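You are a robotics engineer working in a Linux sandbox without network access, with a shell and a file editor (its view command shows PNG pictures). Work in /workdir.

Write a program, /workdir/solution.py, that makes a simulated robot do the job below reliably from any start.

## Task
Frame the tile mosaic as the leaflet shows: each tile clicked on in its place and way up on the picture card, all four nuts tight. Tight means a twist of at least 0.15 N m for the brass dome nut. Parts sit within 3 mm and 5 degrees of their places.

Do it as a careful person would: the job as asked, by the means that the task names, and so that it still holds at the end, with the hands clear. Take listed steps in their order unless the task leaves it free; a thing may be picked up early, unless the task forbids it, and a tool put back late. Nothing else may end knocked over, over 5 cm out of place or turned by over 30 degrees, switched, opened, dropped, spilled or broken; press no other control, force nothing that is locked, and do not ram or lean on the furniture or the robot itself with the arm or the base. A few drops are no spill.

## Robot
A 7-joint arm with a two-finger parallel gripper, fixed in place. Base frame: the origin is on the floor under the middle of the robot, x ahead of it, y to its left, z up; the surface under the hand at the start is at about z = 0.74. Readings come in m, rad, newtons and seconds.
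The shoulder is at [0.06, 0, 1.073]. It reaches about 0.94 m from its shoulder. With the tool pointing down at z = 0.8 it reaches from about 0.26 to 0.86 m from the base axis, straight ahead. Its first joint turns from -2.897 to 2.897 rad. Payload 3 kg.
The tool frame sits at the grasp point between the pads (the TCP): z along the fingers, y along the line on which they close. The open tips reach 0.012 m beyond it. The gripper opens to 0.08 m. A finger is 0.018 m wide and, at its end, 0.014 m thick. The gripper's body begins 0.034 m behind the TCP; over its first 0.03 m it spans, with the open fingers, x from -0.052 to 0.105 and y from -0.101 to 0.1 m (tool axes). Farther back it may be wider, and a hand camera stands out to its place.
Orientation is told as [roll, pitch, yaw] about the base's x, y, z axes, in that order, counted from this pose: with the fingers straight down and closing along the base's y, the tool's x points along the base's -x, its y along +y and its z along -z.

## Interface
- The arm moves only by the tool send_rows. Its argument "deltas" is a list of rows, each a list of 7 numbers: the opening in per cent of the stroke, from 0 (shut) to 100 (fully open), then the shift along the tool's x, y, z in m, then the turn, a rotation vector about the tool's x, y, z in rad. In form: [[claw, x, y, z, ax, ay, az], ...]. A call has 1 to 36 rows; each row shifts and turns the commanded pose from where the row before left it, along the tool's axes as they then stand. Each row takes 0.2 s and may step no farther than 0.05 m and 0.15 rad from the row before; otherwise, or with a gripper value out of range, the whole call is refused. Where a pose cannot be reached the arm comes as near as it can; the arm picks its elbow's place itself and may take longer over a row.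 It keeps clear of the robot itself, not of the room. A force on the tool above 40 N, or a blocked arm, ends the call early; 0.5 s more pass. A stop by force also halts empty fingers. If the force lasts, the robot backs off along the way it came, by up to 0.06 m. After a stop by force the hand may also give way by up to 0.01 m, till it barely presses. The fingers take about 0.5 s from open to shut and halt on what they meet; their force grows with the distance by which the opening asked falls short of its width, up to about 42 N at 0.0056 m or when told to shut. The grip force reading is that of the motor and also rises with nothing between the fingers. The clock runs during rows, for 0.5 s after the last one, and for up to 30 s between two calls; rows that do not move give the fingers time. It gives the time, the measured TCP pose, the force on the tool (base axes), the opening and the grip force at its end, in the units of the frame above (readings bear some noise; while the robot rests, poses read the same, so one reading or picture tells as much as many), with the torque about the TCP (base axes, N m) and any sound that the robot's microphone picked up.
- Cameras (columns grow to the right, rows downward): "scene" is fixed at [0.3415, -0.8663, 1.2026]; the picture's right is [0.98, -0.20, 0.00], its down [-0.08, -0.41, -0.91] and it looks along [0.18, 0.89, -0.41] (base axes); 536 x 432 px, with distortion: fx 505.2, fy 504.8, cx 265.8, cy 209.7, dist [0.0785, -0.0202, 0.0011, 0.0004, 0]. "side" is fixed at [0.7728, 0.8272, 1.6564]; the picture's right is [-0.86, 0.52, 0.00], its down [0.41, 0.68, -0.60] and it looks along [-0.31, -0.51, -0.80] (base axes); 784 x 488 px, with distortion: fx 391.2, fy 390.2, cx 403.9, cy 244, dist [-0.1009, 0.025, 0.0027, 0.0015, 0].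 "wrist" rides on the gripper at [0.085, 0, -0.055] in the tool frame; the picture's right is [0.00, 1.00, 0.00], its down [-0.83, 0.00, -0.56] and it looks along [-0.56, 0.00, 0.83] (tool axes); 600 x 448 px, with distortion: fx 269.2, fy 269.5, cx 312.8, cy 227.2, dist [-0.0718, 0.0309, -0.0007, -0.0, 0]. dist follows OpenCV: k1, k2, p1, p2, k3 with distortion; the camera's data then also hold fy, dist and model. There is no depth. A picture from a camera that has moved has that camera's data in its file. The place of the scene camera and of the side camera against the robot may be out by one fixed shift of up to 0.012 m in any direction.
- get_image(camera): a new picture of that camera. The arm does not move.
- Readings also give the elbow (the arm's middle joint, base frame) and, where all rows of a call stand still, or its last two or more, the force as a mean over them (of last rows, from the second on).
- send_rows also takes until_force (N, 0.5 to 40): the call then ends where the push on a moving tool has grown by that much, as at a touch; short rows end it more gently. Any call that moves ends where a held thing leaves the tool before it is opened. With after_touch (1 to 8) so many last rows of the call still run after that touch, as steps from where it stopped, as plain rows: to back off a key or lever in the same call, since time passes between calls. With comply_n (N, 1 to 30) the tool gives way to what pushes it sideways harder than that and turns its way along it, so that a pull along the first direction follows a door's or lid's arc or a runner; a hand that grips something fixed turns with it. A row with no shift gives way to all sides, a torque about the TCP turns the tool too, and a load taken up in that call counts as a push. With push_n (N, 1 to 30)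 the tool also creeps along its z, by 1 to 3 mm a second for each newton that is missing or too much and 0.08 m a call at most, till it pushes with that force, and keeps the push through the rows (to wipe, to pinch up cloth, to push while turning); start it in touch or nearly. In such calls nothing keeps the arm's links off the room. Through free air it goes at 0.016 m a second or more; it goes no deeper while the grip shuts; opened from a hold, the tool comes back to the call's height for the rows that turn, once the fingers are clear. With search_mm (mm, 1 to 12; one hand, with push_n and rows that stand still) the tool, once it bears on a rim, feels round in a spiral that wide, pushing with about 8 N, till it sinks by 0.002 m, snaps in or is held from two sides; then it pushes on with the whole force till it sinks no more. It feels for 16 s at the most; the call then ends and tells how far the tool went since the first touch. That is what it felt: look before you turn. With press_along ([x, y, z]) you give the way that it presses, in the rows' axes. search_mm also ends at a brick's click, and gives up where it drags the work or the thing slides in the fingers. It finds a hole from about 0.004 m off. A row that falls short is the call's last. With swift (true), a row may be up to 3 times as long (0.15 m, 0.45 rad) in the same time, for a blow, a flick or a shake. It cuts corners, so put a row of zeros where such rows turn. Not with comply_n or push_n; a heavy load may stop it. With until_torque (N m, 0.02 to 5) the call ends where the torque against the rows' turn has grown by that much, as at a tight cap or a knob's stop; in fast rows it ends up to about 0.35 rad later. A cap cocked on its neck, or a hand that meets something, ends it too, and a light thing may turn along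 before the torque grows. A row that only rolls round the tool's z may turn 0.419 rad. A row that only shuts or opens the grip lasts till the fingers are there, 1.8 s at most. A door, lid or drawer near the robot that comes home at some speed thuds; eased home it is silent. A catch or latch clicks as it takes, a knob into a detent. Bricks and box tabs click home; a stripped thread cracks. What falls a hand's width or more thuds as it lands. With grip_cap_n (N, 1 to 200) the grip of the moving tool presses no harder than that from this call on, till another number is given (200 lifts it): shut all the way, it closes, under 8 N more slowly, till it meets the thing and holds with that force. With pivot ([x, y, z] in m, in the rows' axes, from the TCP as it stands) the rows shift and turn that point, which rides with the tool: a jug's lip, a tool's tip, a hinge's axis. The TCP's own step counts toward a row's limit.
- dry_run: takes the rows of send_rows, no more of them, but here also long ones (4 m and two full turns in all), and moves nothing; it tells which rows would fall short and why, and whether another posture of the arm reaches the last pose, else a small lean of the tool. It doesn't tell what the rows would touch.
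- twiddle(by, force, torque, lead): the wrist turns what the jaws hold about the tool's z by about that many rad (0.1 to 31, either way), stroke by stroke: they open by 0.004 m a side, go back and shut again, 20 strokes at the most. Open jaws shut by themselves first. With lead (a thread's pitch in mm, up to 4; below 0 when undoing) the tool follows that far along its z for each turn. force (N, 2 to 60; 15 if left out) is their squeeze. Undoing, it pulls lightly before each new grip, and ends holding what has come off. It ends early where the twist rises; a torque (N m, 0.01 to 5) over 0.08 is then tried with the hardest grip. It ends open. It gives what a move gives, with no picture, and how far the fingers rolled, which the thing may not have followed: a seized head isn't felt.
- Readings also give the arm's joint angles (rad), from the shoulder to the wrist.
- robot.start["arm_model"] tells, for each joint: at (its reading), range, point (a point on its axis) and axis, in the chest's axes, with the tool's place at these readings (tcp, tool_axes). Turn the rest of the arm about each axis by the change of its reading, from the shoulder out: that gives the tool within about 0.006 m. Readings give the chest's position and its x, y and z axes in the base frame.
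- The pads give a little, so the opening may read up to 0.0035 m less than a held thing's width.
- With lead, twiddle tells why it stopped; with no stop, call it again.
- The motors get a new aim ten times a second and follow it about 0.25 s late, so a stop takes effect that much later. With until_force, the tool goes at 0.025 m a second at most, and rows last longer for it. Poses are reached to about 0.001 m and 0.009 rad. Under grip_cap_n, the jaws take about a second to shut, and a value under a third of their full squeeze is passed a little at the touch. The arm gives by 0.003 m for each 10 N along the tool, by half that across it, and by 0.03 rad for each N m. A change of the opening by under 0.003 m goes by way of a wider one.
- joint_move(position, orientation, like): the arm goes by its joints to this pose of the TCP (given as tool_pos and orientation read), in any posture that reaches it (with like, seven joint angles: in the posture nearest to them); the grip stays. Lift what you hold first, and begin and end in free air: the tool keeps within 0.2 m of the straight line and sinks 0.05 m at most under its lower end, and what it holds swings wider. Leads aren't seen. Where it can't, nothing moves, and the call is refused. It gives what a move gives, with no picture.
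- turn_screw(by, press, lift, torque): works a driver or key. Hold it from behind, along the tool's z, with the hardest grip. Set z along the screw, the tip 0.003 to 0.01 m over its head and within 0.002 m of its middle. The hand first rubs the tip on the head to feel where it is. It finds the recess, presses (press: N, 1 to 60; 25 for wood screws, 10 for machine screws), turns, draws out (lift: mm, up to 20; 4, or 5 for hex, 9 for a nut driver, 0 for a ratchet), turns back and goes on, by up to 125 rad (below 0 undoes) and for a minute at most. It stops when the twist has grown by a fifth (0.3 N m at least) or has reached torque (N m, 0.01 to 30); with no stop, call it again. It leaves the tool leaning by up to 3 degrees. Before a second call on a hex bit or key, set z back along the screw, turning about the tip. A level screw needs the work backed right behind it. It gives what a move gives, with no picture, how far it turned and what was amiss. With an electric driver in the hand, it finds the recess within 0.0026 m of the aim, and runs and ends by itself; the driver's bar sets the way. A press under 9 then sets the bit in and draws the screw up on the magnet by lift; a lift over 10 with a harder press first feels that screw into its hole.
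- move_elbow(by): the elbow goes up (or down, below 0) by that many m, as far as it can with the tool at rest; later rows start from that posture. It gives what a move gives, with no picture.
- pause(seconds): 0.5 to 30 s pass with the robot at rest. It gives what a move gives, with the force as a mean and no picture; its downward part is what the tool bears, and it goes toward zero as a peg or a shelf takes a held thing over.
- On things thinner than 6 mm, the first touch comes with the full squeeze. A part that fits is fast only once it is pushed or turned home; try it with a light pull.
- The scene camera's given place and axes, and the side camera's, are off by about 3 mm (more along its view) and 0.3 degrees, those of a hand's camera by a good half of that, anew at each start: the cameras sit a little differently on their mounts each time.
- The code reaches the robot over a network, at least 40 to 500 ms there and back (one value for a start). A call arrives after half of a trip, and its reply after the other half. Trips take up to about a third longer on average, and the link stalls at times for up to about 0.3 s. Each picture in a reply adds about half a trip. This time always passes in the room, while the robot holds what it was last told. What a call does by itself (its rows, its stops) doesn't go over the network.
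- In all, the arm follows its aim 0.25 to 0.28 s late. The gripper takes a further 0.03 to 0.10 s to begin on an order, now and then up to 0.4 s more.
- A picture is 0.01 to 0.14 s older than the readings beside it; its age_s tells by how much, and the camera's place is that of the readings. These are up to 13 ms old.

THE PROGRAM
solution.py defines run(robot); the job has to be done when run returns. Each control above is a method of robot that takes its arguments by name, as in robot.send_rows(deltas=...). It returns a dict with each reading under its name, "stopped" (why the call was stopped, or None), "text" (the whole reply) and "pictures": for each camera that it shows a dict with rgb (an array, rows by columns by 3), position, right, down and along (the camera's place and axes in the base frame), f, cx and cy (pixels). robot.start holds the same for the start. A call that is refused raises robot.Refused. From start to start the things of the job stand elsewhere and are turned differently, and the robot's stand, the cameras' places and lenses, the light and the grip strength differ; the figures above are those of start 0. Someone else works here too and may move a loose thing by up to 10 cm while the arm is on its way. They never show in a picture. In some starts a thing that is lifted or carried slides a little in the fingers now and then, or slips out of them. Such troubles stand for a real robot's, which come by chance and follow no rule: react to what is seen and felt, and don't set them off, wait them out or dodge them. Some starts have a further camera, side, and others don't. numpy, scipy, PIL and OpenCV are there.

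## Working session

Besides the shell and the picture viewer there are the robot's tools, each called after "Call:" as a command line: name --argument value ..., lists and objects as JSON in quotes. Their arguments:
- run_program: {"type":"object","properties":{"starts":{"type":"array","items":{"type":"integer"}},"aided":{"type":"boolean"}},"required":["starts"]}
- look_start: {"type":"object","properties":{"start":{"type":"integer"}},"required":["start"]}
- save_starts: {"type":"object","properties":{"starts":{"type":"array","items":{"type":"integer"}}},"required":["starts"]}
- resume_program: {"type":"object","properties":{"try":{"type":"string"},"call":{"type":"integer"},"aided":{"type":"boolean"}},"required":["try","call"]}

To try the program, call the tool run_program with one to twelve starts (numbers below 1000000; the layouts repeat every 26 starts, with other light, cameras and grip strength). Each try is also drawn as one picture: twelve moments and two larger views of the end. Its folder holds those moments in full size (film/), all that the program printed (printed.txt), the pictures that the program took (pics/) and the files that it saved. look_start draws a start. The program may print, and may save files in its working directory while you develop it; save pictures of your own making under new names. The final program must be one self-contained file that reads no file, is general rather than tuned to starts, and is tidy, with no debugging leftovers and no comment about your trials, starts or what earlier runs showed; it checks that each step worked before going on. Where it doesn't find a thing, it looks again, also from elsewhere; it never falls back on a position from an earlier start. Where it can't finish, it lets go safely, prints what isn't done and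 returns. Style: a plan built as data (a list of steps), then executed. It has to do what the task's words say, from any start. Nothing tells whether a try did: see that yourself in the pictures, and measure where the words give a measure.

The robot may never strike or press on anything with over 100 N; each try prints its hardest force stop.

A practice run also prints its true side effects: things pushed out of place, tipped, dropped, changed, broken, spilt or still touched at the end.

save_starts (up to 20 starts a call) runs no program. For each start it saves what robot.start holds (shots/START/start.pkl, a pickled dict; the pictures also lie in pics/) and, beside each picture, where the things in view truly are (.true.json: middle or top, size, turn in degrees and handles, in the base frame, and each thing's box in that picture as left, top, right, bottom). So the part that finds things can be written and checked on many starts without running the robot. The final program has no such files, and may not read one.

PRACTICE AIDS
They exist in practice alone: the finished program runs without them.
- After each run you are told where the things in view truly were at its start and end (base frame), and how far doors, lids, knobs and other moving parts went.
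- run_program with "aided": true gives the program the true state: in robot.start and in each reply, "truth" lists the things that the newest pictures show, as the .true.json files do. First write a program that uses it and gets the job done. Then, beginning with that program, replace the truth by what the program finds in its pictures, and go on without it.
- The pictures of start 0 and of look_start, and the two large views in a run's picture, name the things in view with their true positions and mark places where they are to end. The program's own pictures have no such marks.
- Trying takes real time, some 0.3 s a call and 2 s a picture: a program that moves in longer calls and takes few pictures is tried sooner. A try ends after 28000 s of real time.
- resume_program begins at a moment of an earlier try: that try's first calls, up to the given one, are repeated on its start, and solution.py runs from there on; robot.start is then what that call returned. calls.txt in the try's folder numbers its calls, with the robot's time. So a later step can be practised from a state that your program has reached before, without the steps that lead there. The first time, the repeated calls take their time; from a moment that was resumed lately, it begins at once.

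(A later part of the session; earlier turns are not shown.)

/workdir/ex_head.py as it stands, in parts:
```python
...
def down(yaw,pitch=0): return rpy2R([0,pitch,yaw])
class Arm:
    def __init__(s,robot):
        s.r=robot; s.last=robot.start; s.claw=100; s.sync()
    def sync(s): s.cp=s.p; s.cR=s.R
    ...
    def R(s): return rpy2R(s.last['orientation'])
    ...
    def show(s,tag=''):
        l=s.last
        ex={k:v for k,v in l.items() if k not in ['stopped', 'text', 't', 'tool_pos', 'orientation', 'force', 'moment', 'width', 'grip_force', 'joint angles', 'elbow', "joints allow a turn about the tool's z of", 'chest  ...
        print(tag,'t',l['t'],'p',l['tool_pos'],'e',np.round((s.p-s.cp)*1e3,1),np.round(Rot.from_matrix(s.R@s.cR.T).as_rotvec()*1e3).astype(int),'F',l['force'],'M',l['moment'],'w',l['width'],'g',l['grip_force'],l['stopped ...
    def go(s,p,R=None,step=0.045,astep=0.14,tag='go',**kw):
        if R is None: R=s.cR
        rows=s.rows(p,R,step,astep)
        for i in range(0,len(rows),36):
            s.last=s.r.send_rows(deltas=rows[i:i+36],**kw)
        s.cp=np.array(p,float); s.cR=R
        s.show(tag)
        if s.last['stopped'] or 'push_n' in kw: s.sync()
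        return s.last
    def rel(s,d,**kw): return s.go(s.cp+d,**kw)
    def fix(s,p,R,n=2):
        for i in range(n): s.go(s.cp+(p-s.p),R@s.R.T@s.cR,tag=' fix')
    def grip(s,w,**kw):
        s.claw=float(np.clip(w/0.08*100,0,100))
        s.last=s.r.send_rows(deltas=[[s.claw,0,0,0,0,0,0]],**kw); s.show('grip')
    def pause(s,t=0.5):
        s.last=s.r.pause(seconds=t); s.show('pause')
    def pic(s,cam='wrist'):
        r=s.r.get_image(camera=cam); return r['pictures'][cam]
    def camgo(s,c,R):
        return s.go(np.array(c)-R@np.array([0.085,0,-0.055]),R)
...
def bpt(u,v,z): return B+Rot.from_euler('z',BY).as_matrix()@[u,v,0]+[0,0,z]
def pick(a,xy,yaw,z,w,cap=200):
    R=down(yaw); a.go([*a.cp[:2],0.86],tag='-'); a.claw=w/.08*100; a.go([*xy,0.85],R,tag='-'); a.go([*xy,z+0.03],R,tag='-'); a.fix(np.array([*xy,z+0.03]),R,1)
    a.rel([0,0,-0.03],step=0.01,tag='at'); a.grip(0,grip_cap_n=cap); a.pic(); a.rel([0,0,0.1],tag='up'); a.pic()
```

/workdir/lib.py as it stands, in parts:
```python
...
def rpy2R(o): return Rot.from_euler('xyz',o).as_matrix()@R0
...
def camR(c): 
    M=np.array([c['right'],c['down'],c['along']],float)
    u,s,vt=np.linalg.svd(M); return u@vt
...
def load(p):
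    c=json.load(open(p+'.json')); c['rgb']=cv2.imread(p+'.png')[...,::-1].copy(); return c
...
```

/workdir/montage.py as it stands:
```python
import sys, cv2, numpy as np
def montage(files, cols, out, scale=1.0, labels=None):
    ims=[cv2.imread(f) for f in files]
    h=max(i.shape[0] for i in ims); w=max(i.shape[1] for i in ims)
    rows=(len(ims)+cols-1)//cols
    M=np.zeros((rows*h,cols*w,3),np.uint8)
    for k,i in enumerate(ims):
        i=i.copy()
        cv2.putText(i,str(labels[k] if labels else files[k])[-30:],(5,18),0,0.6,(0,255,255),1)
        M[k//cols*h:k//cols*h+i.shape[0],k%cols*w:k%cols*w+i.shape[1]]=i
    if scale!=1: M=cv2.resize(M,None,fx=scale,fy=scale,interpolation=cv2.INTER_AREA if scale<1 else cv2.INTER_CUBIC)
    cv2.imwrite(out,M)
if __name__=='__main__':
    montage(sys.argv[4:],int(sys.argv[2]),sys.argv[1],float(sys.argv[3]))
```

```bash
cd /workdir; d=$(ls -d runs/* | tail -1); echo $d; ls $d; grep -v "^-\|^ fix\|^go" $d/log.txt | sed "s/{'mean force.*//"; ls $d/pics/*.png | xargs -n1 basename | tr '\n' ' '
```

```text
runs/005_start0
calls.txt
film
film.png
log.txt
pics
printed.txt
solution.py
at t 7.7 p [0.4838, 0.4221, 0.7543] e [0.  0.2 1.7] [-4  4 -3] F [0.6, -0.1, -0.6] M [0.05, -0.02, 0.0] w 0.0698 g 0.0  
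grip t 9.2 p [0.4836, 0.4219, 0.7537] e [-0.2  0.   1.1] [-4  4 -3] F [-0.1, 0.6, -0.5] M [-0.03, -0.03, -0.01] w 0.0491 g 41.6  
up t 10.6 p [0.4837, 0.4229, 0.8533] e [-0.1  1.   0.7] [ 0  2 -1] F [-0.7, -0.8, -0.4] M [0.01, 0.0, -0.01] w 0.0491 g 42.3  
push t 18.6 p [0.6586, 0.0853, 0.7772] e [0.7 0.4 7.9] [-4  4 -3] F [-0.2, 0.3, -0.5] M [0.01, -0.01, 0.01] w 0.0491 g 41.8 stopped in row 7: the force on the tool changed by as much as was asked; the commanded pose now lies on the row's line, as far along as the tool got {'stopped in row 7': "the force on the tool changed by as much as was asked; the commanded pose now lies on the row's line, as far along as the tool got"}
t: 18.6 stopped in row 7: the force on the tool changed by as much as was asked; the commanded pose now lies on the row's line, as far along as the tool got
pause t 19.7 p [0.6586, 0.0853, 0.7772] e [0. 0. 0.] [0 0 0] F [-1.0, -0.2, 0.2] M [0.0, 0.03, 0.02] w 0.0491 g 42.2  
push t 21.2 p [0.6581, 0.085, 0.7767] e [-0.5 -0.3 15.5] [0 0 0] F [-0.9, -0.7, 2.0] M [0.05, 0.02, -0.01] w 0.0491 g 42.0 stopped in row 4: the force on the tool changed by as much as was asked; the commanded pose now lies on the row's line, as far along as the tool got {'stopped in row 4': "the force on the tool changed by as much as was asked; the commanded pose now lies on the row's line, as far along as the tool got"}
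t: 21.2 stopped in row 4: the force on the tool changed by as much as was asked; the commanded pose now lies on the row's line, as far along as the tool got
pause t 22.3 p [0.6581, 0.085, 0.7767] e [0. 0. 0.] [0 0 0] F [-0.3, 0.2, 0.7] M [-0.03, -0.02, 0.02] w 0.0491 g 41.9  
push t 24.2 p [0.6575, 0.0847, 0.7712] e [-0.6 -0.3 10.5] [0 0 0] F [0.1, -0.1, -0.9] M [0.03, 0.0, 0.03] w 0.0491 g 41.7 stopped in row 7: the force on the tool passed its limit at 40 N (the readings are from after the stop); the commanded pose is now the measured one {'heard': 'snap', 'stops so far': '1, the hardest at 40 N', 'stopped in row 7': 'the force on the tool passed its limit at 40 N (the readings are from after the stop); the commanded pose is now the measured one'}
t: 24.2 stopped in row 7: the force on the tool passed its limit at 40 N (the readings are from after the stop); the commanded pose is now the measured one
pause t 25.4 p [0.6575, 0.0847, 0.7712] e [0. 0. 0.] [1 0 2] F [-0.3, 0.1, -0.1] M [0.03, -0.03, 0.0] w 0.0491 g 41.6  
grip t 26.5 p [0.6578, 0.0849, 0.7716] e [0.3 0.2 0.4] [1 0 2] F [-0.5, 1.0, -1.2] M [-0.03, -0.01, -0.02] w 0.0562 g 0.1  
at t 33.9 p [0.4922, -0.1533, 0.7562] e [1.  0.1 1. ] [3 4 0] F [0.4, -0.2, 0.2] M [-0.02, -0.03, -0.02] w 0.0699 g 0.0  {'stops so far': '1, the hardest at 40 N'}
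grip t 35.4 p [0.4922, -0.1533, 0.7563] e [1.  0.1 1.1] [2 3 0] F [-0.4, -0.7, -0.7] M [0.04, -0.03, -0.01] w 0.0493 g 42.4  
up t 36.8 p [0.4913, -0.1541, 0.8546] e [ 0.1 -0.7 -0.6] [2 5 0] F [0.2, -0.3, -0.5] M [0.01, 0.02, 0.02] w 0.0493 g 42.5  {'stops so far': '1, the hardest at 40 N'}
push t 45.7 p [0.5919, 0.2849, 0.7802] e [-0.1 -0.2 10.9] [-2  2 -1] F [0.5, 0.5, 0.5] M [-0.02, 0.02, 0.01] w 0.0493 g 41.8 stopped in row 5: the force on the tool changed by as much as was asked; the commanded pose now lies on the row's line, as far along as the tool got {'stops so far': '1, the hardest at 40 N', 'stopped in row 5': "the force on the tool changed by as much as was asked; the commanded pose now lies on the row's line, as far along as the tool got"}
t: 45.7 stopped in row 5: the force on the tool changed by as much as was asked; the commanded pose now lies on the row's line, as far along as the tool got
pause t 46.8 p [0.592, 0.2848, 0.7802] e [ 0.1 -0.1  0. ] [0 0 0] F [0.5, -0.1, -0.1] M [-0.01, -0.03, -0.02] w 0.0493 g 41.9  
push t 48.4 p [0.5924, 0.2855, 0.7802] e [ 0.5  0.6 16. ] [ 0  1 -1] F [-1.2, -1.1, 1.0] M [-0.02, 0.0, -0.02] w 0.0493 g 41.6 stopped in row 5: the force on the tool changed by as much as was asked; the commanded pose now lies on the row's line, as far along as the tool got {'stops so far': '1, the hardest at 40 N', 'stopped in row 5': "the force on the tool changed by as much as was asked; the commanded pose now lies on the row's line, as far along as the tool got"}
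t: 48.4 stopped in row 5: the force on the tool changed by as much as was asked; the commanded pose now lies on the row's line, as far along as the tool got
pause t 49.5 p [0.5913, 0.2858, 0.78] e [-1.1  0.3 -0.2] [ 0 -1  2] F [0.1, -0.5, 0.2] M [-0.04, 0.02, 0.02] w 0.0493 g 41.6  
push t 51.5 p [0.592, 0.2862, 0.78] e [-0.4  0.7 15.8] [-5 -2 -2] F [-1.4, -0.8, 1.2] M [-0.06, 0.01, -0.04] w 0.0493 g 42.1 stopped in row 7: the force on the tool changed by as much as was asked; the commanded pose now lies on the row's line, as far along as the tool got {'stops so far': '1, the hardest at 40 N', 'stopped in row 7': "the force on the tool changed by as much as was asked; the commanded pose now lies on the row's line, as far along as the tool got"}
t: 51.5 stopped in row 7: the force on the tool changed by as much as was asked; the commanded pose now lies on the row's line, as far along as the tool got
pause t 52.6 p [0.5922, 0.2851, 0.7801] e [ 0.2 -1.1  0.1] [ 7 -2  9] F [0.2, 0.2, 3.7] M [-0.02, 0.02, 0.01] w 0.0493 g 42.3  
grip t 53.8 p [0.5921, 0.2854, 0.7796] e [ 0.1 -0.8 -0.4] [ 7 -2  9] F [0.4, 0.5, 0.8] M [-0.01, -0.01, 0.01] w 0.0561 g 0.0  
at t 62.1 p [0.6292, -0.2613, 0.7523] e [ 3.9 -1.2 -4.7] [7 2 3] F [-0.1, -0.1, 1.3] M [-0.02, 0.03, 0.01] w 0.0704 g 0.2  {'stops so far': '1, the hardest at 40 N'}
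grip t 63.6 p [0.6288, -0.2605, 0.7524] e [ 3.5 -0.4 -4.6] [7 2 3] F [0.3, 0.5, -0.1] M [0.0, 0.01, -0.01] w 0.0489 g 41.3  
up t 65.0 p [0.6284, -0.2607, 0.8518] e [ 3.1 -0.6 -5.2] [7 5 3] F [-0.5, 0.2, 0.4] M [0.0, 0.01, 0.03] w 0.0489 g 41.3  {'stops so far': '1, the hardest at 40 N'}
push t 72.6 p [0.6617, 0.1529, 0.7762] e [ 0.1 -0.3  6.3] [9 2 9] F [-1.1, 0.5, -0.1] M [0.01, -0.01, -0.02] w 0.0489 g 42.2 stopped in row 7: the force on the tool changed by as much as was asked; the commanded pose now lies on the row's line, as far along as the tool got {'stops so far': '1, the hardest at 40 N', 'stopped in row 7': "the force on the tool changed by as much as was asked; the commanded pose now lies on the row's line, as far along as the tool got"}
t: 72.6 stopped in row 7: the force on the tool changed by as much as was asked; the commanded pose now lies on the row's line, as far along as the tool got
pause t 73.8 p [0.6618, 0.1528, 0.7762] e [ 0.1 -0.1  0. ] [0 0 0] F [0.3, 0.5, 0.4] M [0.0, 0.01, -0.02] w 0.0489 g 41.5  
push t 75.3 p [0.6619, 0.1527, 0.7762] e [ 0.2 -0.2 16. ] [-2  0  0] F [-0.4, -0.3, 1.2] M [-0.03, -0.01, -0.03] w 0.0489 g 42.1 stopped in row 5: the force on the tool changed by as much as was asked; the commanded pose now lies on the row's line, as far along as the tool got {'stops so far': '1, the hardest at 40 N', 'stopped in row 5': "the force on the tool changed by as much as was asked; the commanded pose now lies on the row's line, as far along as the tool got"}
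t: 75.3 stopped in row 5: the force on the tool changed by as much as was asked; the commanded pose now lies on the row's line, as far along as the tool got
pause t 76.4 p [0.662, 0.1528, 0.7762] e [0.1 0.1 0. ] [2 0 0] F [-0.2, 0.5, 0.7] M [0.01, 0.01, 0.01] w 0.0489 g 42.2  
push t 78.4 p [0.6622, 0.1527, 0.7761] e [ 0.3  0.  15.9] [-1 -2 -1] F [-0.5, 0.5, 2.3] M [0.0, -0.01, -0.01] w 0.0489 g 42.5 stopped in row 7: the force on the tool changed by as much as was asked; the commanded pose now lies on the row's line, as far along as the tool got {'stops so far': '1, the hardest at 40 N', 'stopped in row 7': "the force on the tool changed by as much as was asked; the commanded pose now lies on the row's line, as far along as the tool got"}
t: 78.4 stopped in row 7: the force on the tool changed by as much as was asked; the commanded pose now lies on the row's line, as far along as the tool got
pause t 79.5 p [0.6622, 0.1526, 0.7761] e [ 0.  -0.1  0. ] [0 0 0] F [-0.8, -0.1, 0.5] M [0.02, 0.01, 0.01] w 0.0489 g 41.7  
grip t 80.8 p [0.6614, 0.1527, 0.7749] e [-0.8  0.  -1.2] [0 0 0] F [0.3, 0.1, -0.4] M [-0.04, 0.03, 0.01] w 0.0558 g 0.0  
000_scene.png 000_side.png 000_wrist.png 008_wrist.png 011_wrist.png 017_wrist.png 025_wrist.png 029_wrist.png 037_wrist.png 040_wrist.png 046_wrist.png 054_wrist.png 058_wrist.png 066_wrist.png 069_wrist.png 075_wrist.png 083_wrist.png 087_wrist.png 
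```

```bash
cd /workdir; d=runs/005_start0/pics; python3 montage.py v/a.png 3 1 $d/{008,017,025,046,075,087}_wrist.png
```

```text
(no output)
```

View /workdir/v/a.png

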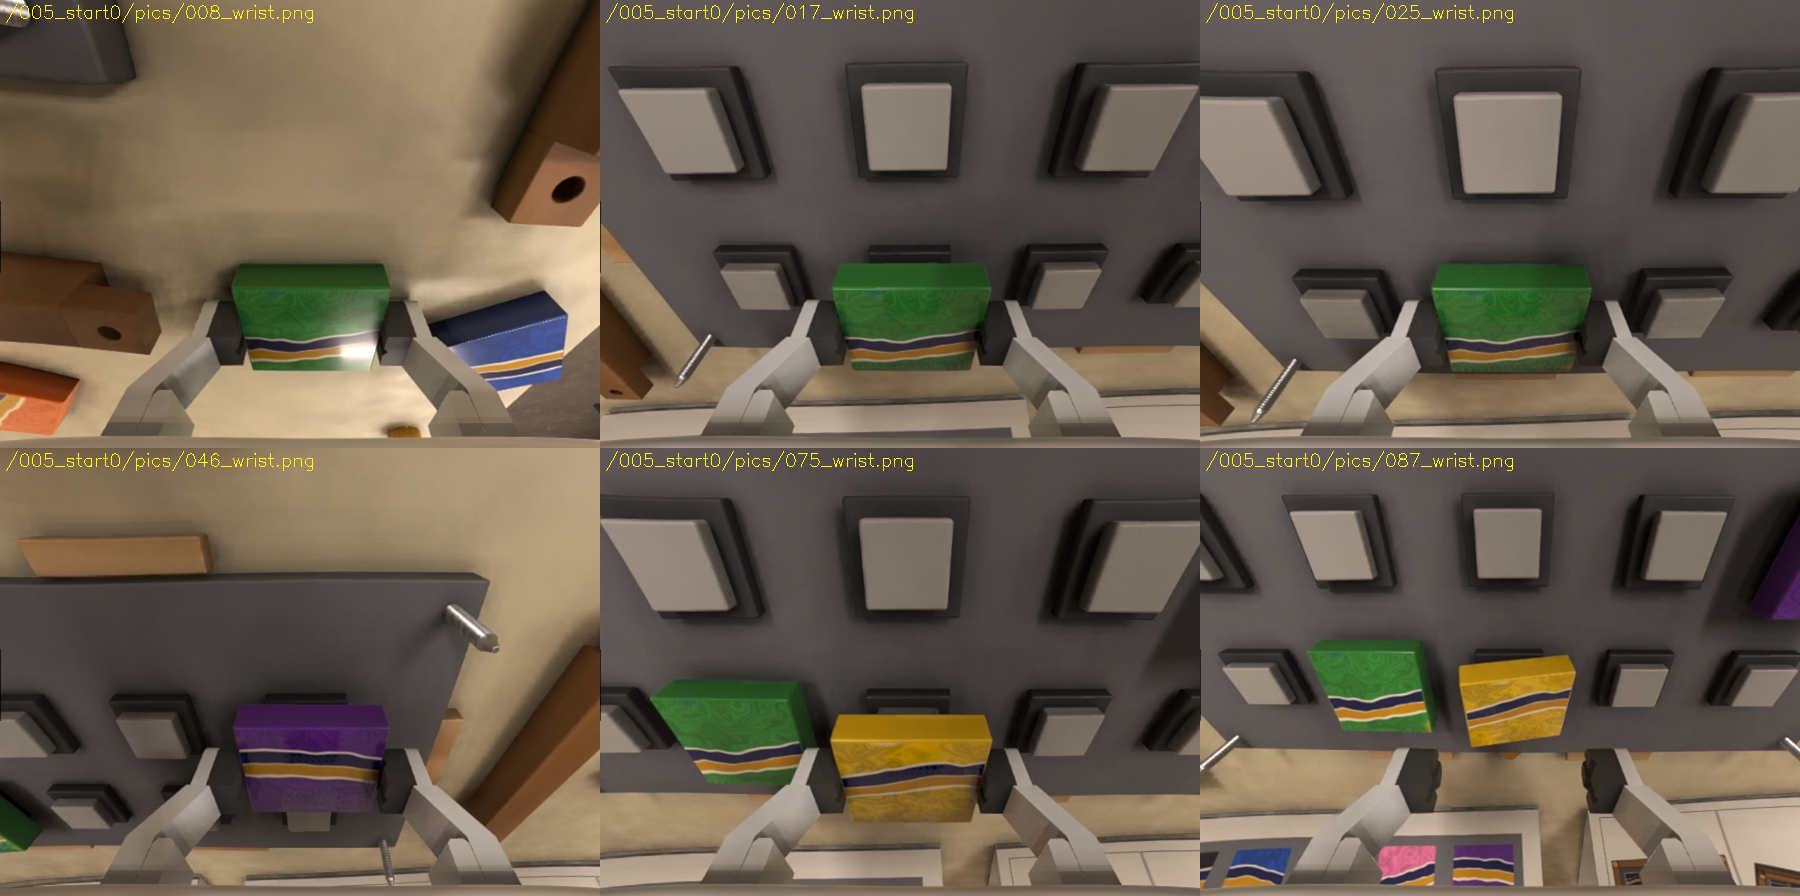

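```bash
cd /workdir; python3 - <<'E'
s=open('ex_head.py').read()
s=s.replace("        if s.last['stopped'] or 'push_n' in kw: s.sync()","        s.sync()")
s=s.replace("s.go(s.cp+(p-s.p),R@s.R.T@s.cR,tag=' fix')","s.go(p,R,tag=' fix')")
s=s.replace("'truth','arm_model']}","'truth','arm_model','stops so far','mean force'] and not k.startswith('stopped')}")
s=s.replace("l['stopped'] or '',ex","(l['stopped'] or '')[:110],ex")
s=s.replace("    def pause(s","""    def push(s,n,rows=3,**kw):
        s.last=s.r.send_rows(deltas=[[s.claw,0,0,0,0,0,0]]*rows,push_n=n,**kw); s.show('push'); s.sync()
    def pause(s""")
open('ex_head.py','w').write(s)
E
cat ex_head.py > solution.py; cat >> solution.py <<'E'
def run(robot):
    import sys
    sys.stdout=open('log.txt','w',buffering=1)
    a=Arm(robot)
    for xy,yaw,(u,v),off in [((0.485,0.423),94,(0.066,0.033),(0,0)),((0.492,-0.153),28,(-0.132,-0.033),(0,0.002)),((0.629,-0.263),-49,(0,0.033),(0.003,0))]:
        pick(a,xy,np.radians(yaw),0.755,0.07)
        p=bpt(u,v,0.755+0.024+0.003)+[*off,0]; R=down(0)
        a.go(p+[0,0,0.07],R,tag='-'); a.go(p+[0,0,.015],R,tag='-'); a.fix(p+[0,0,.015],R,2); a.rel([0,0,-.015],tag='above')
        a.push(25,search_mm=5)
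        a.grip(0.054); a.rel([0,0,0.04],tag='-'); a.pic()
    for xy,yaw,(u,v),y2,zt in [((0.472,0.104),92,(0,0.085),90,0.76),((0.423,0.177),90,(0,-0.085),90,0.76),((0.634,0.407),-6,(-0.184,0),0,.76),((0.676,-0.102),-8,(0.184,0),0,.76)]:
        pick(a,xy,np.radians(yaw),0.755,0.04)
        z=0.755+0.012+0.029+0.003 if u==0 else 0.755+0.012+0.019+0.003
        p=bpt(u,v,z); R=down(np.radians(y2))
        a.go([*p[:2],0.86],R,tag='-'); a.go(p+[0,0,.015],R,tag='-'); a.fix(p+[0,0,.015],R,2); a.rel([0,0,-.015],tag='above'); a.pic()
        a.push(12,search_mm=4); a.push(12,rows=10); a.pic()
        a.grip(0.03); a.rel([0,0,0.06],tag='-'); a.pic()
    for xy,(u,v) in [((0.424,-0.22),(0.184,-0.085)),((0.522,-0.273),(0.184,0.085))]:
        pick(a,xy,0,0.754,0.04)
        p=bpt(u,v,0.781+0.014+0.003); R=down(0)
        a.go([*p[:2],0.86],R,tag='-'); a.go(p+[0,0,.015],R,tag='-'); a.fix(p+[0,0,.015],R,2); a.pic(); a.rel([0,0,-.015],tag='above'); a.pic()
        a.push(6,search_mm=3); a.pic()
        for i in range(3):
            a.last=robot.twiddle(by=20,force=15,torque=0.2,lead=1.0); a.show('tw'); a.sync(); a.pic()
        a.grip(0.04); a.rel([0,0,0.06],tag='-'); a.pic()
    print('done')
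E
```

```text
(no output)
```

Call:
run_program --starts '[0]'

```text
start 0: the program ran to its end; ended at 480 s after 192 calls; force stops 0; side effects: none; picture: runs/006_start0/film.png
truly, at the start (base frame, m): long frame rail middle [0.423, 0.177, 0.75], turned -90.0 degrees; short frame rail middle [0.634, 0.407, 0.75], turned -6.0 degrees; long frame rail middle [0.472, 0.104, 0.75], turned -88.0 degrees; short frame rail middle [0.676, -0.102, 0.75], turned -8.0 degrees; brass dome nut middle [0.393, 0.599, 0.747], turned -141.0 degrees; brass dome nut middle [0.412, 0.55, 0.747], turned 152.0 degrees; brass dome nut middle [0.424, -0.22, 0.747], turned 51.0 degrees; brass dome nut middle [0.522, -0.273, 0.747], turned -130.0 degrees; red poured tile middle [0.601, -0.4, 0.746], turned 86.0 degrees; orange poured tile middle [0.638, 0.5, 0.746], turned 60.0 degrees; yellow poured tile middle [0.629, -0.263, 0.746], turned -139.0 degrees; green poured tile middle [0.485, 0.423, 0.746], turned 4.0 degrees; teal poured tile middle [0.624, 0.662, 0.746], turned 58.0 degrees; purple poured tile middle [0.492, -0.153, 0.746], turned -62.0 degrees; pink poured tile middle [0.517, 0.626, 0.746], turned -124.0 degrees; white poured tile middle [0.432, -0.35, 0.746], turned -155.0 degrees
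truly, at the end (base frame, m): long frame rail middle [0.539, 0.15, 0.762], turned -91.0 degrees; short frame rail middle [0.627, 0.334, 0.762], turned 0.0 degrees; long frame rail middle [0.71, 0.149, 0.762], turned -91.0 degrees; short frame rail middle [0.623, -0.027, 0.767], turned -6.0 degrees; brass dome nut middle [0.393, 0.599, 0.747], turned -141.0 degrees; brass dome nut middle [0.412, 0.55, 0.747], turned 152.0 degrees; brass dome nut middle [0.557, -0.111, 0.747], turned -55.0 degrees; brass dome nut middle [0.708, -0.035, 0.78], turned -148.0 degrees; red poured tile middle [0.601, -0.4, 0.746], turned 86.0 degrees; orange poured tile middle [0.638, 0.5, 0.746], turned 60.0 degrees; yellow poured tile middle [0.658, 0.149, 0.764], turned -90.0 degrees; green poured tile middle [0.657, 0.083, 0.764], turned -91.0 degrees; teal poured tile middle [0.624, 0.662, 0.746], turned 58.0 degrees; purple poured tile middle [0.593, 0.282, 0.764], turned -91.0 degrees; pink poured tile middle [0.517, 0.626, 0.746], turned -124.0 degrees; white poured tile middle [0.432, -0.35, 0.746], turned -155.0 degrees
```

```bash
cd /workdir; d=$(ls -d runs/* | tail -1); echo $d; grep -v "^-\|^ fix\|^go\|^at\|^up" $d/log.txt | sed -E "s/ e \[[^]]*\] \[[^]]*\]//"; ls $d/pics/*.png | xargs -n1 basename | cut -c1-3| tr '\n' ' '
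```

```text
runs/006_start0
grip t 9.2 p [0.4843, 0.4217, 0.7542] F [0.2, -0.6, 0.0] M [0.0, 0.0, -0.02] w 0.049 g 41.6  
above t 17.4 p [0.6576, 0.0853, 0.7825] F [0.6, 0.4, 0.1] M [0.02, 0.01, -0.04] w 0.049 g 41.9  
push t 20.6 p [0.6574, 0.085, 0.7724] F [-0.4, -0.4, 1.5] M [0.0, 0.03, 0.03] w 0.049 g 42.5 stopped in row 3: it sank and bears again, or is held from two sides; the commanded pose is now the measured o {'the tool went since the first touch': [-0.0006, 0.0003, -0.0047]}
grip t 21.7 p [0.6574, 0.085, 0.7723] F [1.0, -0.7, -0.7] M [-0.01, -0.04, 0.0] w 0.0542 g 0.1  
grip t 30.6 p [0.491, -0.1521, 0.7541] F [0.1, -0.2, 0.4] M [-0.01, 0.04, -0.01] w 0.0488 g 42.1  
above t 40.7 p [0.5908, 0.2847, 0.7827] F [-0.1, 0.3, 0.1] M [0.0, 0.05, -0.01] w 0.0493 g 42.2  
push t 45.8 p [0.5917, 0.2819, 0.7719] F [0.0, 1.1, 0.5] M [-0.03, 0.04, -0.02] w 0.0493 g 41.9 stopped in row 3: it sank and bears again, or is held from two sides; the commanded pose is now the measured o {'the tool went since the first touch': [0.0008, -0.0036, -0.0057], 'heard': 'snap'}
grip t 46.8 p [0.5917, 0.2819, 0.7718] F [0.7, 0.1, -0.5] M [0.01, 0.02, 0.0] w 0.0542 g 0.1  
grip t 57.0 p [0.6286, -0.2629, 0.7532] F [-0.4, 0.4, -0.9] M [0.03, 0.02, 0.04] w 0.0491 g 41.8  
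above t 65.2 p [0.6608, 0.1504, 0.7832] F [-0.2, 0.3, -0.3] M [-0.01, -0.02, 0.01] w 0.0491 g 41.5  
push t 71.0 p [0.6564, 0.1497, 0.7711] F [0.0, -0.3, 0.5] M [0.01, -0.03, -0.04] w 0.0491 g 41.2 stopped in row 3: it sank and bears again, or is held from two sides; the commanded pose is now the measured o {'the tool went since the first touch': [-0.0046, -0.0008, -0.0059]}
grip t 72.2 p [0.6568, 0.1505, 0.7714] F [-0.8, 3.0, 1.1] M [-0.03, -0.02, 0.03] w 0.0539 g 0.1  {'heard': 'snap, snap'}
grip t 81.6 p [0.4726, 0.106, 0.7549] F [-0.1, -0.7, -0.8] M [0.3, 0.02, 0.01] w 0.0216 g 41.9  
above t 90.0 p [0.709, 0.1508, 0.7985] F [0.0, 0.2, -0.2] M [-0.01, 0.0, 0.03] w 0.0216 g 42.2  
push t 109.2 p [0.7115, 0.1521, 0.7668] F [-3.0, 2.1, 3.2] M [0.01, -0.04, -0.47] w 0.0216 g 42.2  {'the tool went since the first touch': [0.0014, 0.0017, 0.0]}
push t 111.8 p [0.7114, 0.1521, 0.7667] F [-5.5, -0.1, 13.8] M [0.0, -0.1, -0.47] w 0.0216 g 41.9  
grip t 113.8 p [0.7119, 0.1521, 0.7663] F [-0.5, -0.9, 0.5] M [0.0, -0.02, 0.01] w 0.0297 g 0.0  {'heard': 'pop'}
grip t 122.4 p [0.424, 0.1779, 0.756] F [1.6, 0.9, 0.9] M [-0.24, -0.01, 0.03] w 0.0217 g 42.2  
above t 128.7 p [0.5395, 0.1522, 0.7986] F [0.3, -0.3, -1.6] M [-0.03, 0.03, -0.02] w 0.0217 g 42.5  
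push t 139.0 p [0.5388, 0.1485, 0.7673] F [0.4, -0.5, 2.0] M [-0.04, 0.0, 0.08] w 0.0217 g 42.3 stopped in row 3: it sank and bears again, or is held from two sides; the commanded pose is now the measured o {'the tool went since the first touch': [-0.0011, -0.0029, -0.0003]}
push t 141.6 p [0.5389, 0.1485, 0.7672] F [-2.8, -1.0, 9.3] M [0.05, 0.05, -0.08] w 0.0217 g 42.2  
grip t 143.2 p [0.5388, 0.1485, 0.7671] F [-1.0, 0.7, -0.4] M [-0.01, -0.01, 0.0] w 0.0295 g 0.0  
grip t 152.7 p [0.635, 0.4065, 0.755] F [0.2, 0.1, -0.3] M [-0.03, 0.01, 0.02] w 0.0215 g 42.1  
above t 158.9 p [0.6252, 0.3343, 0.788] F [-0.8, -0.8, 0.2] M [-0.01, 0.02, -0.02] w 0.0215 g 41.9  
push t 167.6 p [0.6257, 0.3334, 0.7669] F [0.7, 0.0, -0.5] M [-0.05, 0.03, 0.0] w 0.0215 g 42.2 stopped in row 3: it sank and bears again, or is held from two sides; the commanded pose is now the measured o {'the tool went since the first touch': [-0.0002, -0.0003, -0.009]}
push t 170.3 p [0.6259, 0.3337, 0.7667] F [-4.8, -3.2, 11.3] M [-0.02, 0.09, 0.01] w 0.0215 g 42.2  
grip t 171.9 p [0.6259, 0.3337, 0.7667] F [-0.3, 0.0, 0.1] M [-0.02, 0.0, 0.02] w 0.0305 g 0.1  
grip t 182.6 p [0.675, -0.1022, 0.7558] F [-0.1, -0.7, 0.6] M [-0.01, 0.01, -0.01] w 0.0213 g 42.0  
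above t 188.9 p [0.624, -0.0326, 0.7886] F [-0.5, -0.8, -0.5] M [0.0, 0.01, 0.0] w 0.0213 g 42.3  
push t 193.3 p [0.6248, -0.0329, 0.777] F [0.7, -0.1, -1.2] M [0.01, 0.0, 0.0] w 0.0213 g 41.9 stopped in row 3: it sank and bears again, or is held from two sides; the commanded pose is now the measured o {'the tool went since the first touch': [0.0006, -0.0003, -0.0061]}
push t 195.9 p [0.6251, -0.033, 0.777] F [-2.6, -0.1, 14.1] M [-0.04, 0.37, -0.02] w 0.0213 g 42.3  
grip t 197.7 p [0.625, -0.033, 0.777] F [0.1, -0.6, -0.8] M [0.0, -0.02, 0.0] w 0.0304 g 0.1  
grip t 206.0 p [0.4234, -0.2202, 0.7533] F [0.6, 0.4, 0.4] M [-0.02, 0.0, -0.01] w 0.0208 g 41.4  
above t 214.3 p [0.541, -0.0342, 0.8026] F [-2.9, -0.5, 12.3] M [-0.04, 0.09, -0.03] w 0.0208 g 42.0  
push t 231.3 p [0.5406, -0.0322, 0.8028] F [-1.5, -1.7, 6.9] M [-0.06, 0.05, -0.01] w 0.0208 g 42.4  {'the tool went since the first touch': [-0.0003, 0.0023, 0.0002]}
tw t 253.6 p [0.5411, -0.0362, 0.7971] F [0.8, -0.2, -0.4] M [-0.01, -0.02, -0.01] w 0.0 g 0.0 the grip shut on nothing {'fingers rolled': 2.618, 'strokes': 2}
tw t 255.8 p [0.5411, -0.0362, 0.7971] F [0.3, -0.8, 0.0] M [0.01, -0.02, -0.03] w 0.0 g 0.0 the jaws are shut, and hold nothing {'fingers rolled': 0.0, 'strokes': 0}
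tw t 258.1 p [0.5411, -0.0362, 0.7971] F [0.2, 0.1, -1.0] M [-0.02, 0.0, -0.02] w 0.0 g 0.0 the jaws are shut, and hold nothing {'fingers rolled': 0.0, 'strokes': 0}
grip t 259.3 p [0.5411, -0.0362, 0.7971] F [-0.5, -0.1, -0.4] M [0.01, 0.0, 0.02] w 0.0401 g 0.0  
grip t 269.0 p [0.5215, -0.2712, 0.7553] F [-0.5, -0.7, 0.3] M [0.01, -0.03, 0.02] w 0.0207 g 41.9  
above t 276.6 p [0.7092, -0.0347, 0.7983] F [-0.5, -0.8, 0.8] M [0.02, 0.0, 0.01] w 0.0207 g 41.6  
push t 284.2 p [0.7075, -0.0353, 0.7934] F [1.5, -0.3, 0.6] M [0.0, 0.01, -0.02] w 0.0207 g 41.9 stopped in row 3: it sank and bears again, or is held from two sides; the commanded pose is now the measured o {'the tool went since the first touch': [-0.0021, -0.001, 0.0]}
tw t 345.4 p [0.7078, -0.0358, 0.7904] F [-0.1, 0.9, 0.0] M [0.01, 0.01, -0.03] w 0.0329 g 0.2  {'fingers rolled': 17.977, 'strokes': 7}
tw t 414.4 p [0.7089, -0.0357, 0.7896] F [-0.1, -0.2, 0.0] M [-0.02, 0.03, 0.01] w 0.034 g 0.0 the twist at the wrist rose to the torque asked for {'fingers rolled': 14.032, 'strokes': 7}
tw t 477.5 p [0.7081, -0.0351, 0.7897] F [0.0, 0.3, -0.1] M [0.0, 0.04, 0.0] w 0.0339 g 0.1 the twist at the wrist rose to the torque asked for {'fingers rolled': 7.557, 'strokes': 8}
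grip t 478.7 p [0.7081, -0.0351, 0.7897] F [-0.9, -0.1, 1.0] M [0.0, -0.03, 0.04] w 0.0397 g 0.0  
done
000 000 000 008 011 022 030 033 044 052 055 066 074 077 084 088 092 100 102 109 113 116 124 126 133 137 140 148 150 157 160 164 171 173 179 181 184 187 189 191 194 202 204 209 211 214 217 220 223 226 
```

```bash
cd /workdir; d=runs/006_start0/pics; python3 montage.py v/a.png 4 0.8 $d/{084,092,133,157,164,179,181,202,209,211,223,226}_wrist.png
```

```text
(no output)
```

View /workdir/v/a.png

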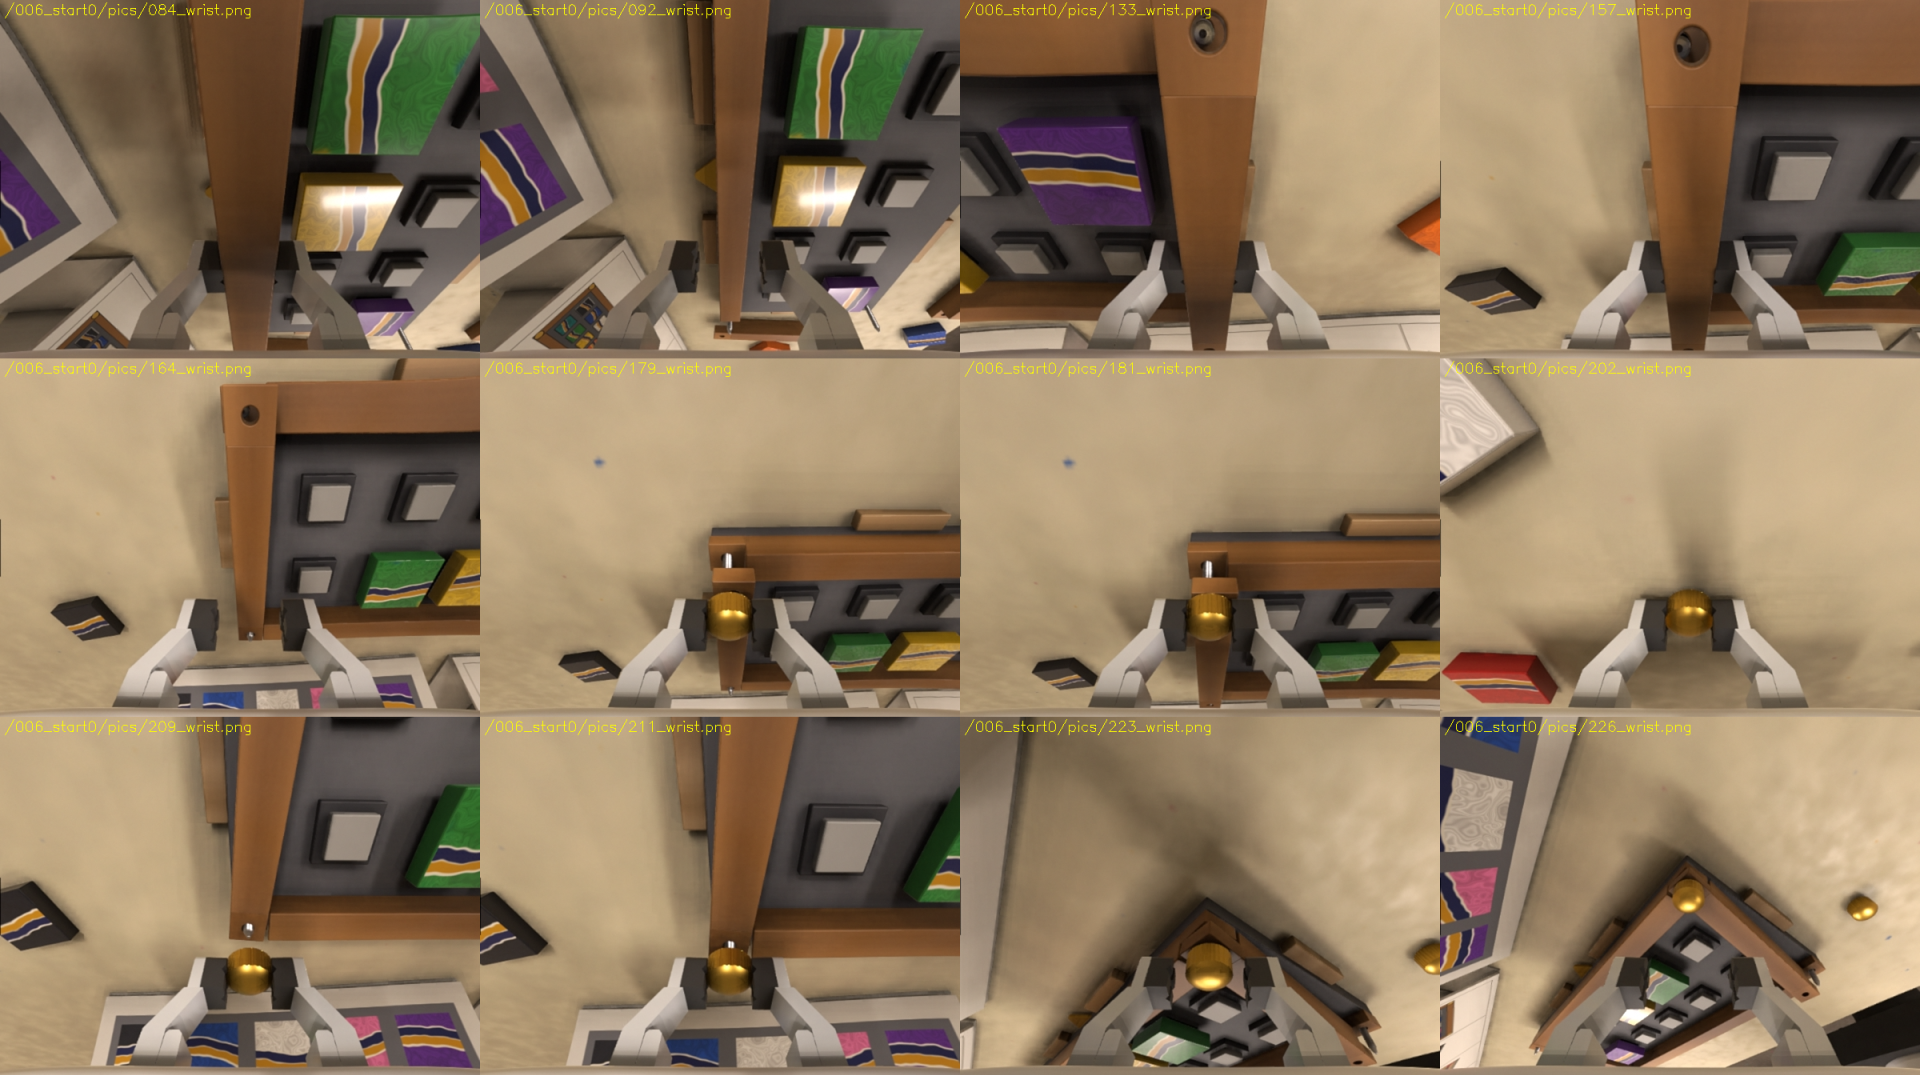

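```bash
cd /workdir; grep -n heard runs/006_start0/log.txt | sed -E "s/ e \[.*w / w /" | cut -c1-60,200-; python3 - <<'E'
from lib import *
np.set_printoptions(precision=4,suppress=True,linewidth=200)
for s in range(8):
    st=pickle.load(open(f'shots/{s}/start.pkl','rb')); c=st['pictures']['wrist']; R=rpy2R(st['orientation'])
    print(s,st['orientation'],R.T@(c['position']-st['tool_pos']),camR(c)@R[:,1],(camR(c)@R)[2],c['cx'],c['cy'],c['dist'])
import re
L=[l for l in open('runs/004_start0/printed.txt') if l.startswith('pause')]
for n,l in zip(['003','007','011','014','018','022'],L):
    c=load('runs/004_start0/pics/'+n+'_wrist'); p=np.array(eval(re.search(r' p (\[.*?\])',l).group(1)))
    print(camR(c)@(np.array(c['position'])-p))
def D(p,R):
    F=p-0.207*R[:,2]-[0.06,0,1.073]; a=F@R[:,2]; return np.hypot(a,np.sqrt(F@F-a*a)-0.088)
import glob
for s in range(26):
    names={}
    for f in glob.glob(f'shots/{s}/pics/*.true.json'):
        for t in json.load(open(f))['things']: names[(t['name'],tuple(t['centre']))]=t
    for t in names.values():
        c=np.array(t['centre']); c[2]=0.756; r=np.hypot(c[0]-.06,c[1]); az=np.arctan2(c[1],c[0]-.06)
        if r<0.825 and not ('rail' in t['name'] and r>0.77): continue
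        al=(np.radians(t['yaw'])-az+np.pi/4)%(np.pi/2)-np.pi/4 if 'nut' not in t['name'] else 0
        if 'rail' in t['name']: al=(np.radians(t['yaw'])-az+np.pi/2)%(np.pi)-np.pi/2
        y=az+al; off=0.016 if 'tile' in t['name'] else 0.05 if 'rail' in t['name'] else 0.002
        print(s,t['name'][:12],round(r,3),int(np.degrees(al)),np.array([D(c-off*np.array([np.cos(y),np.sin(y),0]),rpy2R([0,np.radians(th),y+np.pi])) for th in (10,20,30,35,40)]).round(3))
E
```

```text
28:push t 45.8 p [0.5917, 0.2819, 0.7719] w the measured o {
44:grip t 72.2 p [0.6568, 0.1505, 0.7714] w 0.0539 g 0.1  {'
60:grip t 113.8 p [0.7119, 0.1521, 0.7663] w 0.0297 g 0.0  {
0 [0.0, 0.0, 0.0] [ 0.0859  0.0009 -0.0551] [ 1.     -0.0005 -0.0002] [-0.5621 -0.0002  0.827 ] 312.8 227.2 [-0.0718  0.0309 -0.0007 -0.      0.    ]
1 [0.0, 0.0, 0.0] [ 0.0855 -0.001  -0.0548] [ 1.     -0.0003  0.    ] [-0.5619  0.      0.8272] 312.8 227.2 [-0.0718  0.0309 -0.0007 -0.      0.    ]
2 [0.0, 0.0, 0.0] [ 0.0859 -0.0012 -0.0548] [1.     0.0003 0.0004] [-0.5623  0.0004  0.8269] 312.8 227.2 [-0.0718  0.0309 -0.0007 -0.      0.    ]
3 [0.0, 0.0, 0.0] [ 0.0854  0.0012 -0.0548] [ 1.     -0.0017 -0.0008] [-0.5614 -0.0008  0.8275] 312.8 227.2 [-0.0718  0.0309 -0.0007 -0.      0.    ]
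4 [0.0, 0.0, 0.0] [ 0.0859  0.0013 -0.055 ] [ 1.     -0.0002  0.0003] [-0.5619  0.0003  0.8272] 312.8 227.2 [-0.0718  0.0309 -0.0007 -0.      0.    ]
5 [0.0, 0.0, 0.0] [ 0.0839  0.     -0.0547] [ 1.     -0.0012 -0.0001] [-0.5621 -0.0001  0.8271] 312.8 227.2 [-0.0718  0.0309 -0.0007 -0.      0.    ]
6 [0.0, 0.0, 0.0] [ 0.0853 -0.0017 -0.0545] [ 1.     -0.0012  0.001 ] [-0.5621  0.001   0.827 ] 312.8 227.2 [-0.0718  0.0309 -0.0007 -0.      0.    ]
7 [0.0, 0.0, 0.0] [ 0.0847  0.001  -0.0548] [ 1.      0.0002 -0.0014] [-0.5625 -0.0014  0.8268] 312.8 227.2 [-0.0718  0.0309 -0.0007 -0.      0.    ]
[ 0.0009 -0.0402 -0.094 ]
[-0.0005 -0.0403 -0.0937]
[ 0.0007 -0.0399 -0.0937]
[ 0.0007 -0.0387 -0.0928]
[-0.0009 -0.0389 -0.0927]
[ 0.0008 -0.0389 -0.0931]
0 teal poured  0.87 8 [0.743 0.717 0.699 0.693 0.688]
5 yellow poure 0.875 -33 [0.755 0.734 0.717 0.711 0.706]
7 short frame  0.791 51 [0.664 0.649 0.639 0.635 0.632]
10 white poured 0.851 41 [0.736 0.717 0.702 0.696 0.692]
11 yellow poure 0.829 -2 [0.702 0.677 0.658 0.653 0.649]
14 teal poured  0.865 -43 [0.751 0.733 0.719 0.713 0.709]
15 brass dome n 0.846 0 [0.732 0.707 0.688 0.682 0.678]
15 orange poure 0.842 36 [0.725 0.704 0.689 0.683 0.678]
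16 white poured 0.828 43 [0.714 0.696 0.682 0.677 0.673]
18 red poured t 0.873 -29 [0.752 0.729 0.712 0.706 0.701]
18 teal poured  0.832 22 [0.709 0.685 0.668 0.662 0.657]
20 teal poured  0.857 44 [0.744 0.726 0.712 0.707 0.702]
21 brass dome n 0.831 0 [0.718 0.692 0.674 0.668 0.664]
21 red poured t 0.826 3 [0.699 0.674 0.656 0.65  0.646]
23 short frame  0.817 -62 [0.703 0.694 0.687 0.685 0.684]
24 teal poured  0.83 17 [0.706 0.682 0.664 0.658 0.653]
25 teal poured  0.845 34 [0.727 0.706 0.69  0.684 0.679]
```

```bash
cd /workdir; cat ex_head.py > solution.py; cat >> solution.py <<'E'
def run(robot):
    import sys
    sys.stdout=open('log.txt','w',buffering=1)
    a=Arm(robot); data=[]
    def shot(tag):
        a.last=robot.send_rows(deltas=[[a.claw,0,0,0,0,0,0]]*2); a.sync()
        p=a.pic(); data.append((tag,{k:v for k,v in a.last.items() if k!='pictures'},p))
    az0=np.arctan2(a.p[1],a.p[0]-.06)
    azs=[-0.9,-0.3,0.3,0.9]
    if az0>0: azs=azs[::-1]
    for az in azs:
        a.camgo([0.06+0.47*np.cos(az),0.47*np.sin(az),1.22],down(az,0.4)); shot('survey')
    pickle.dump(data,open('data.pkl','wb'))
E
```

```text
(no output)
```

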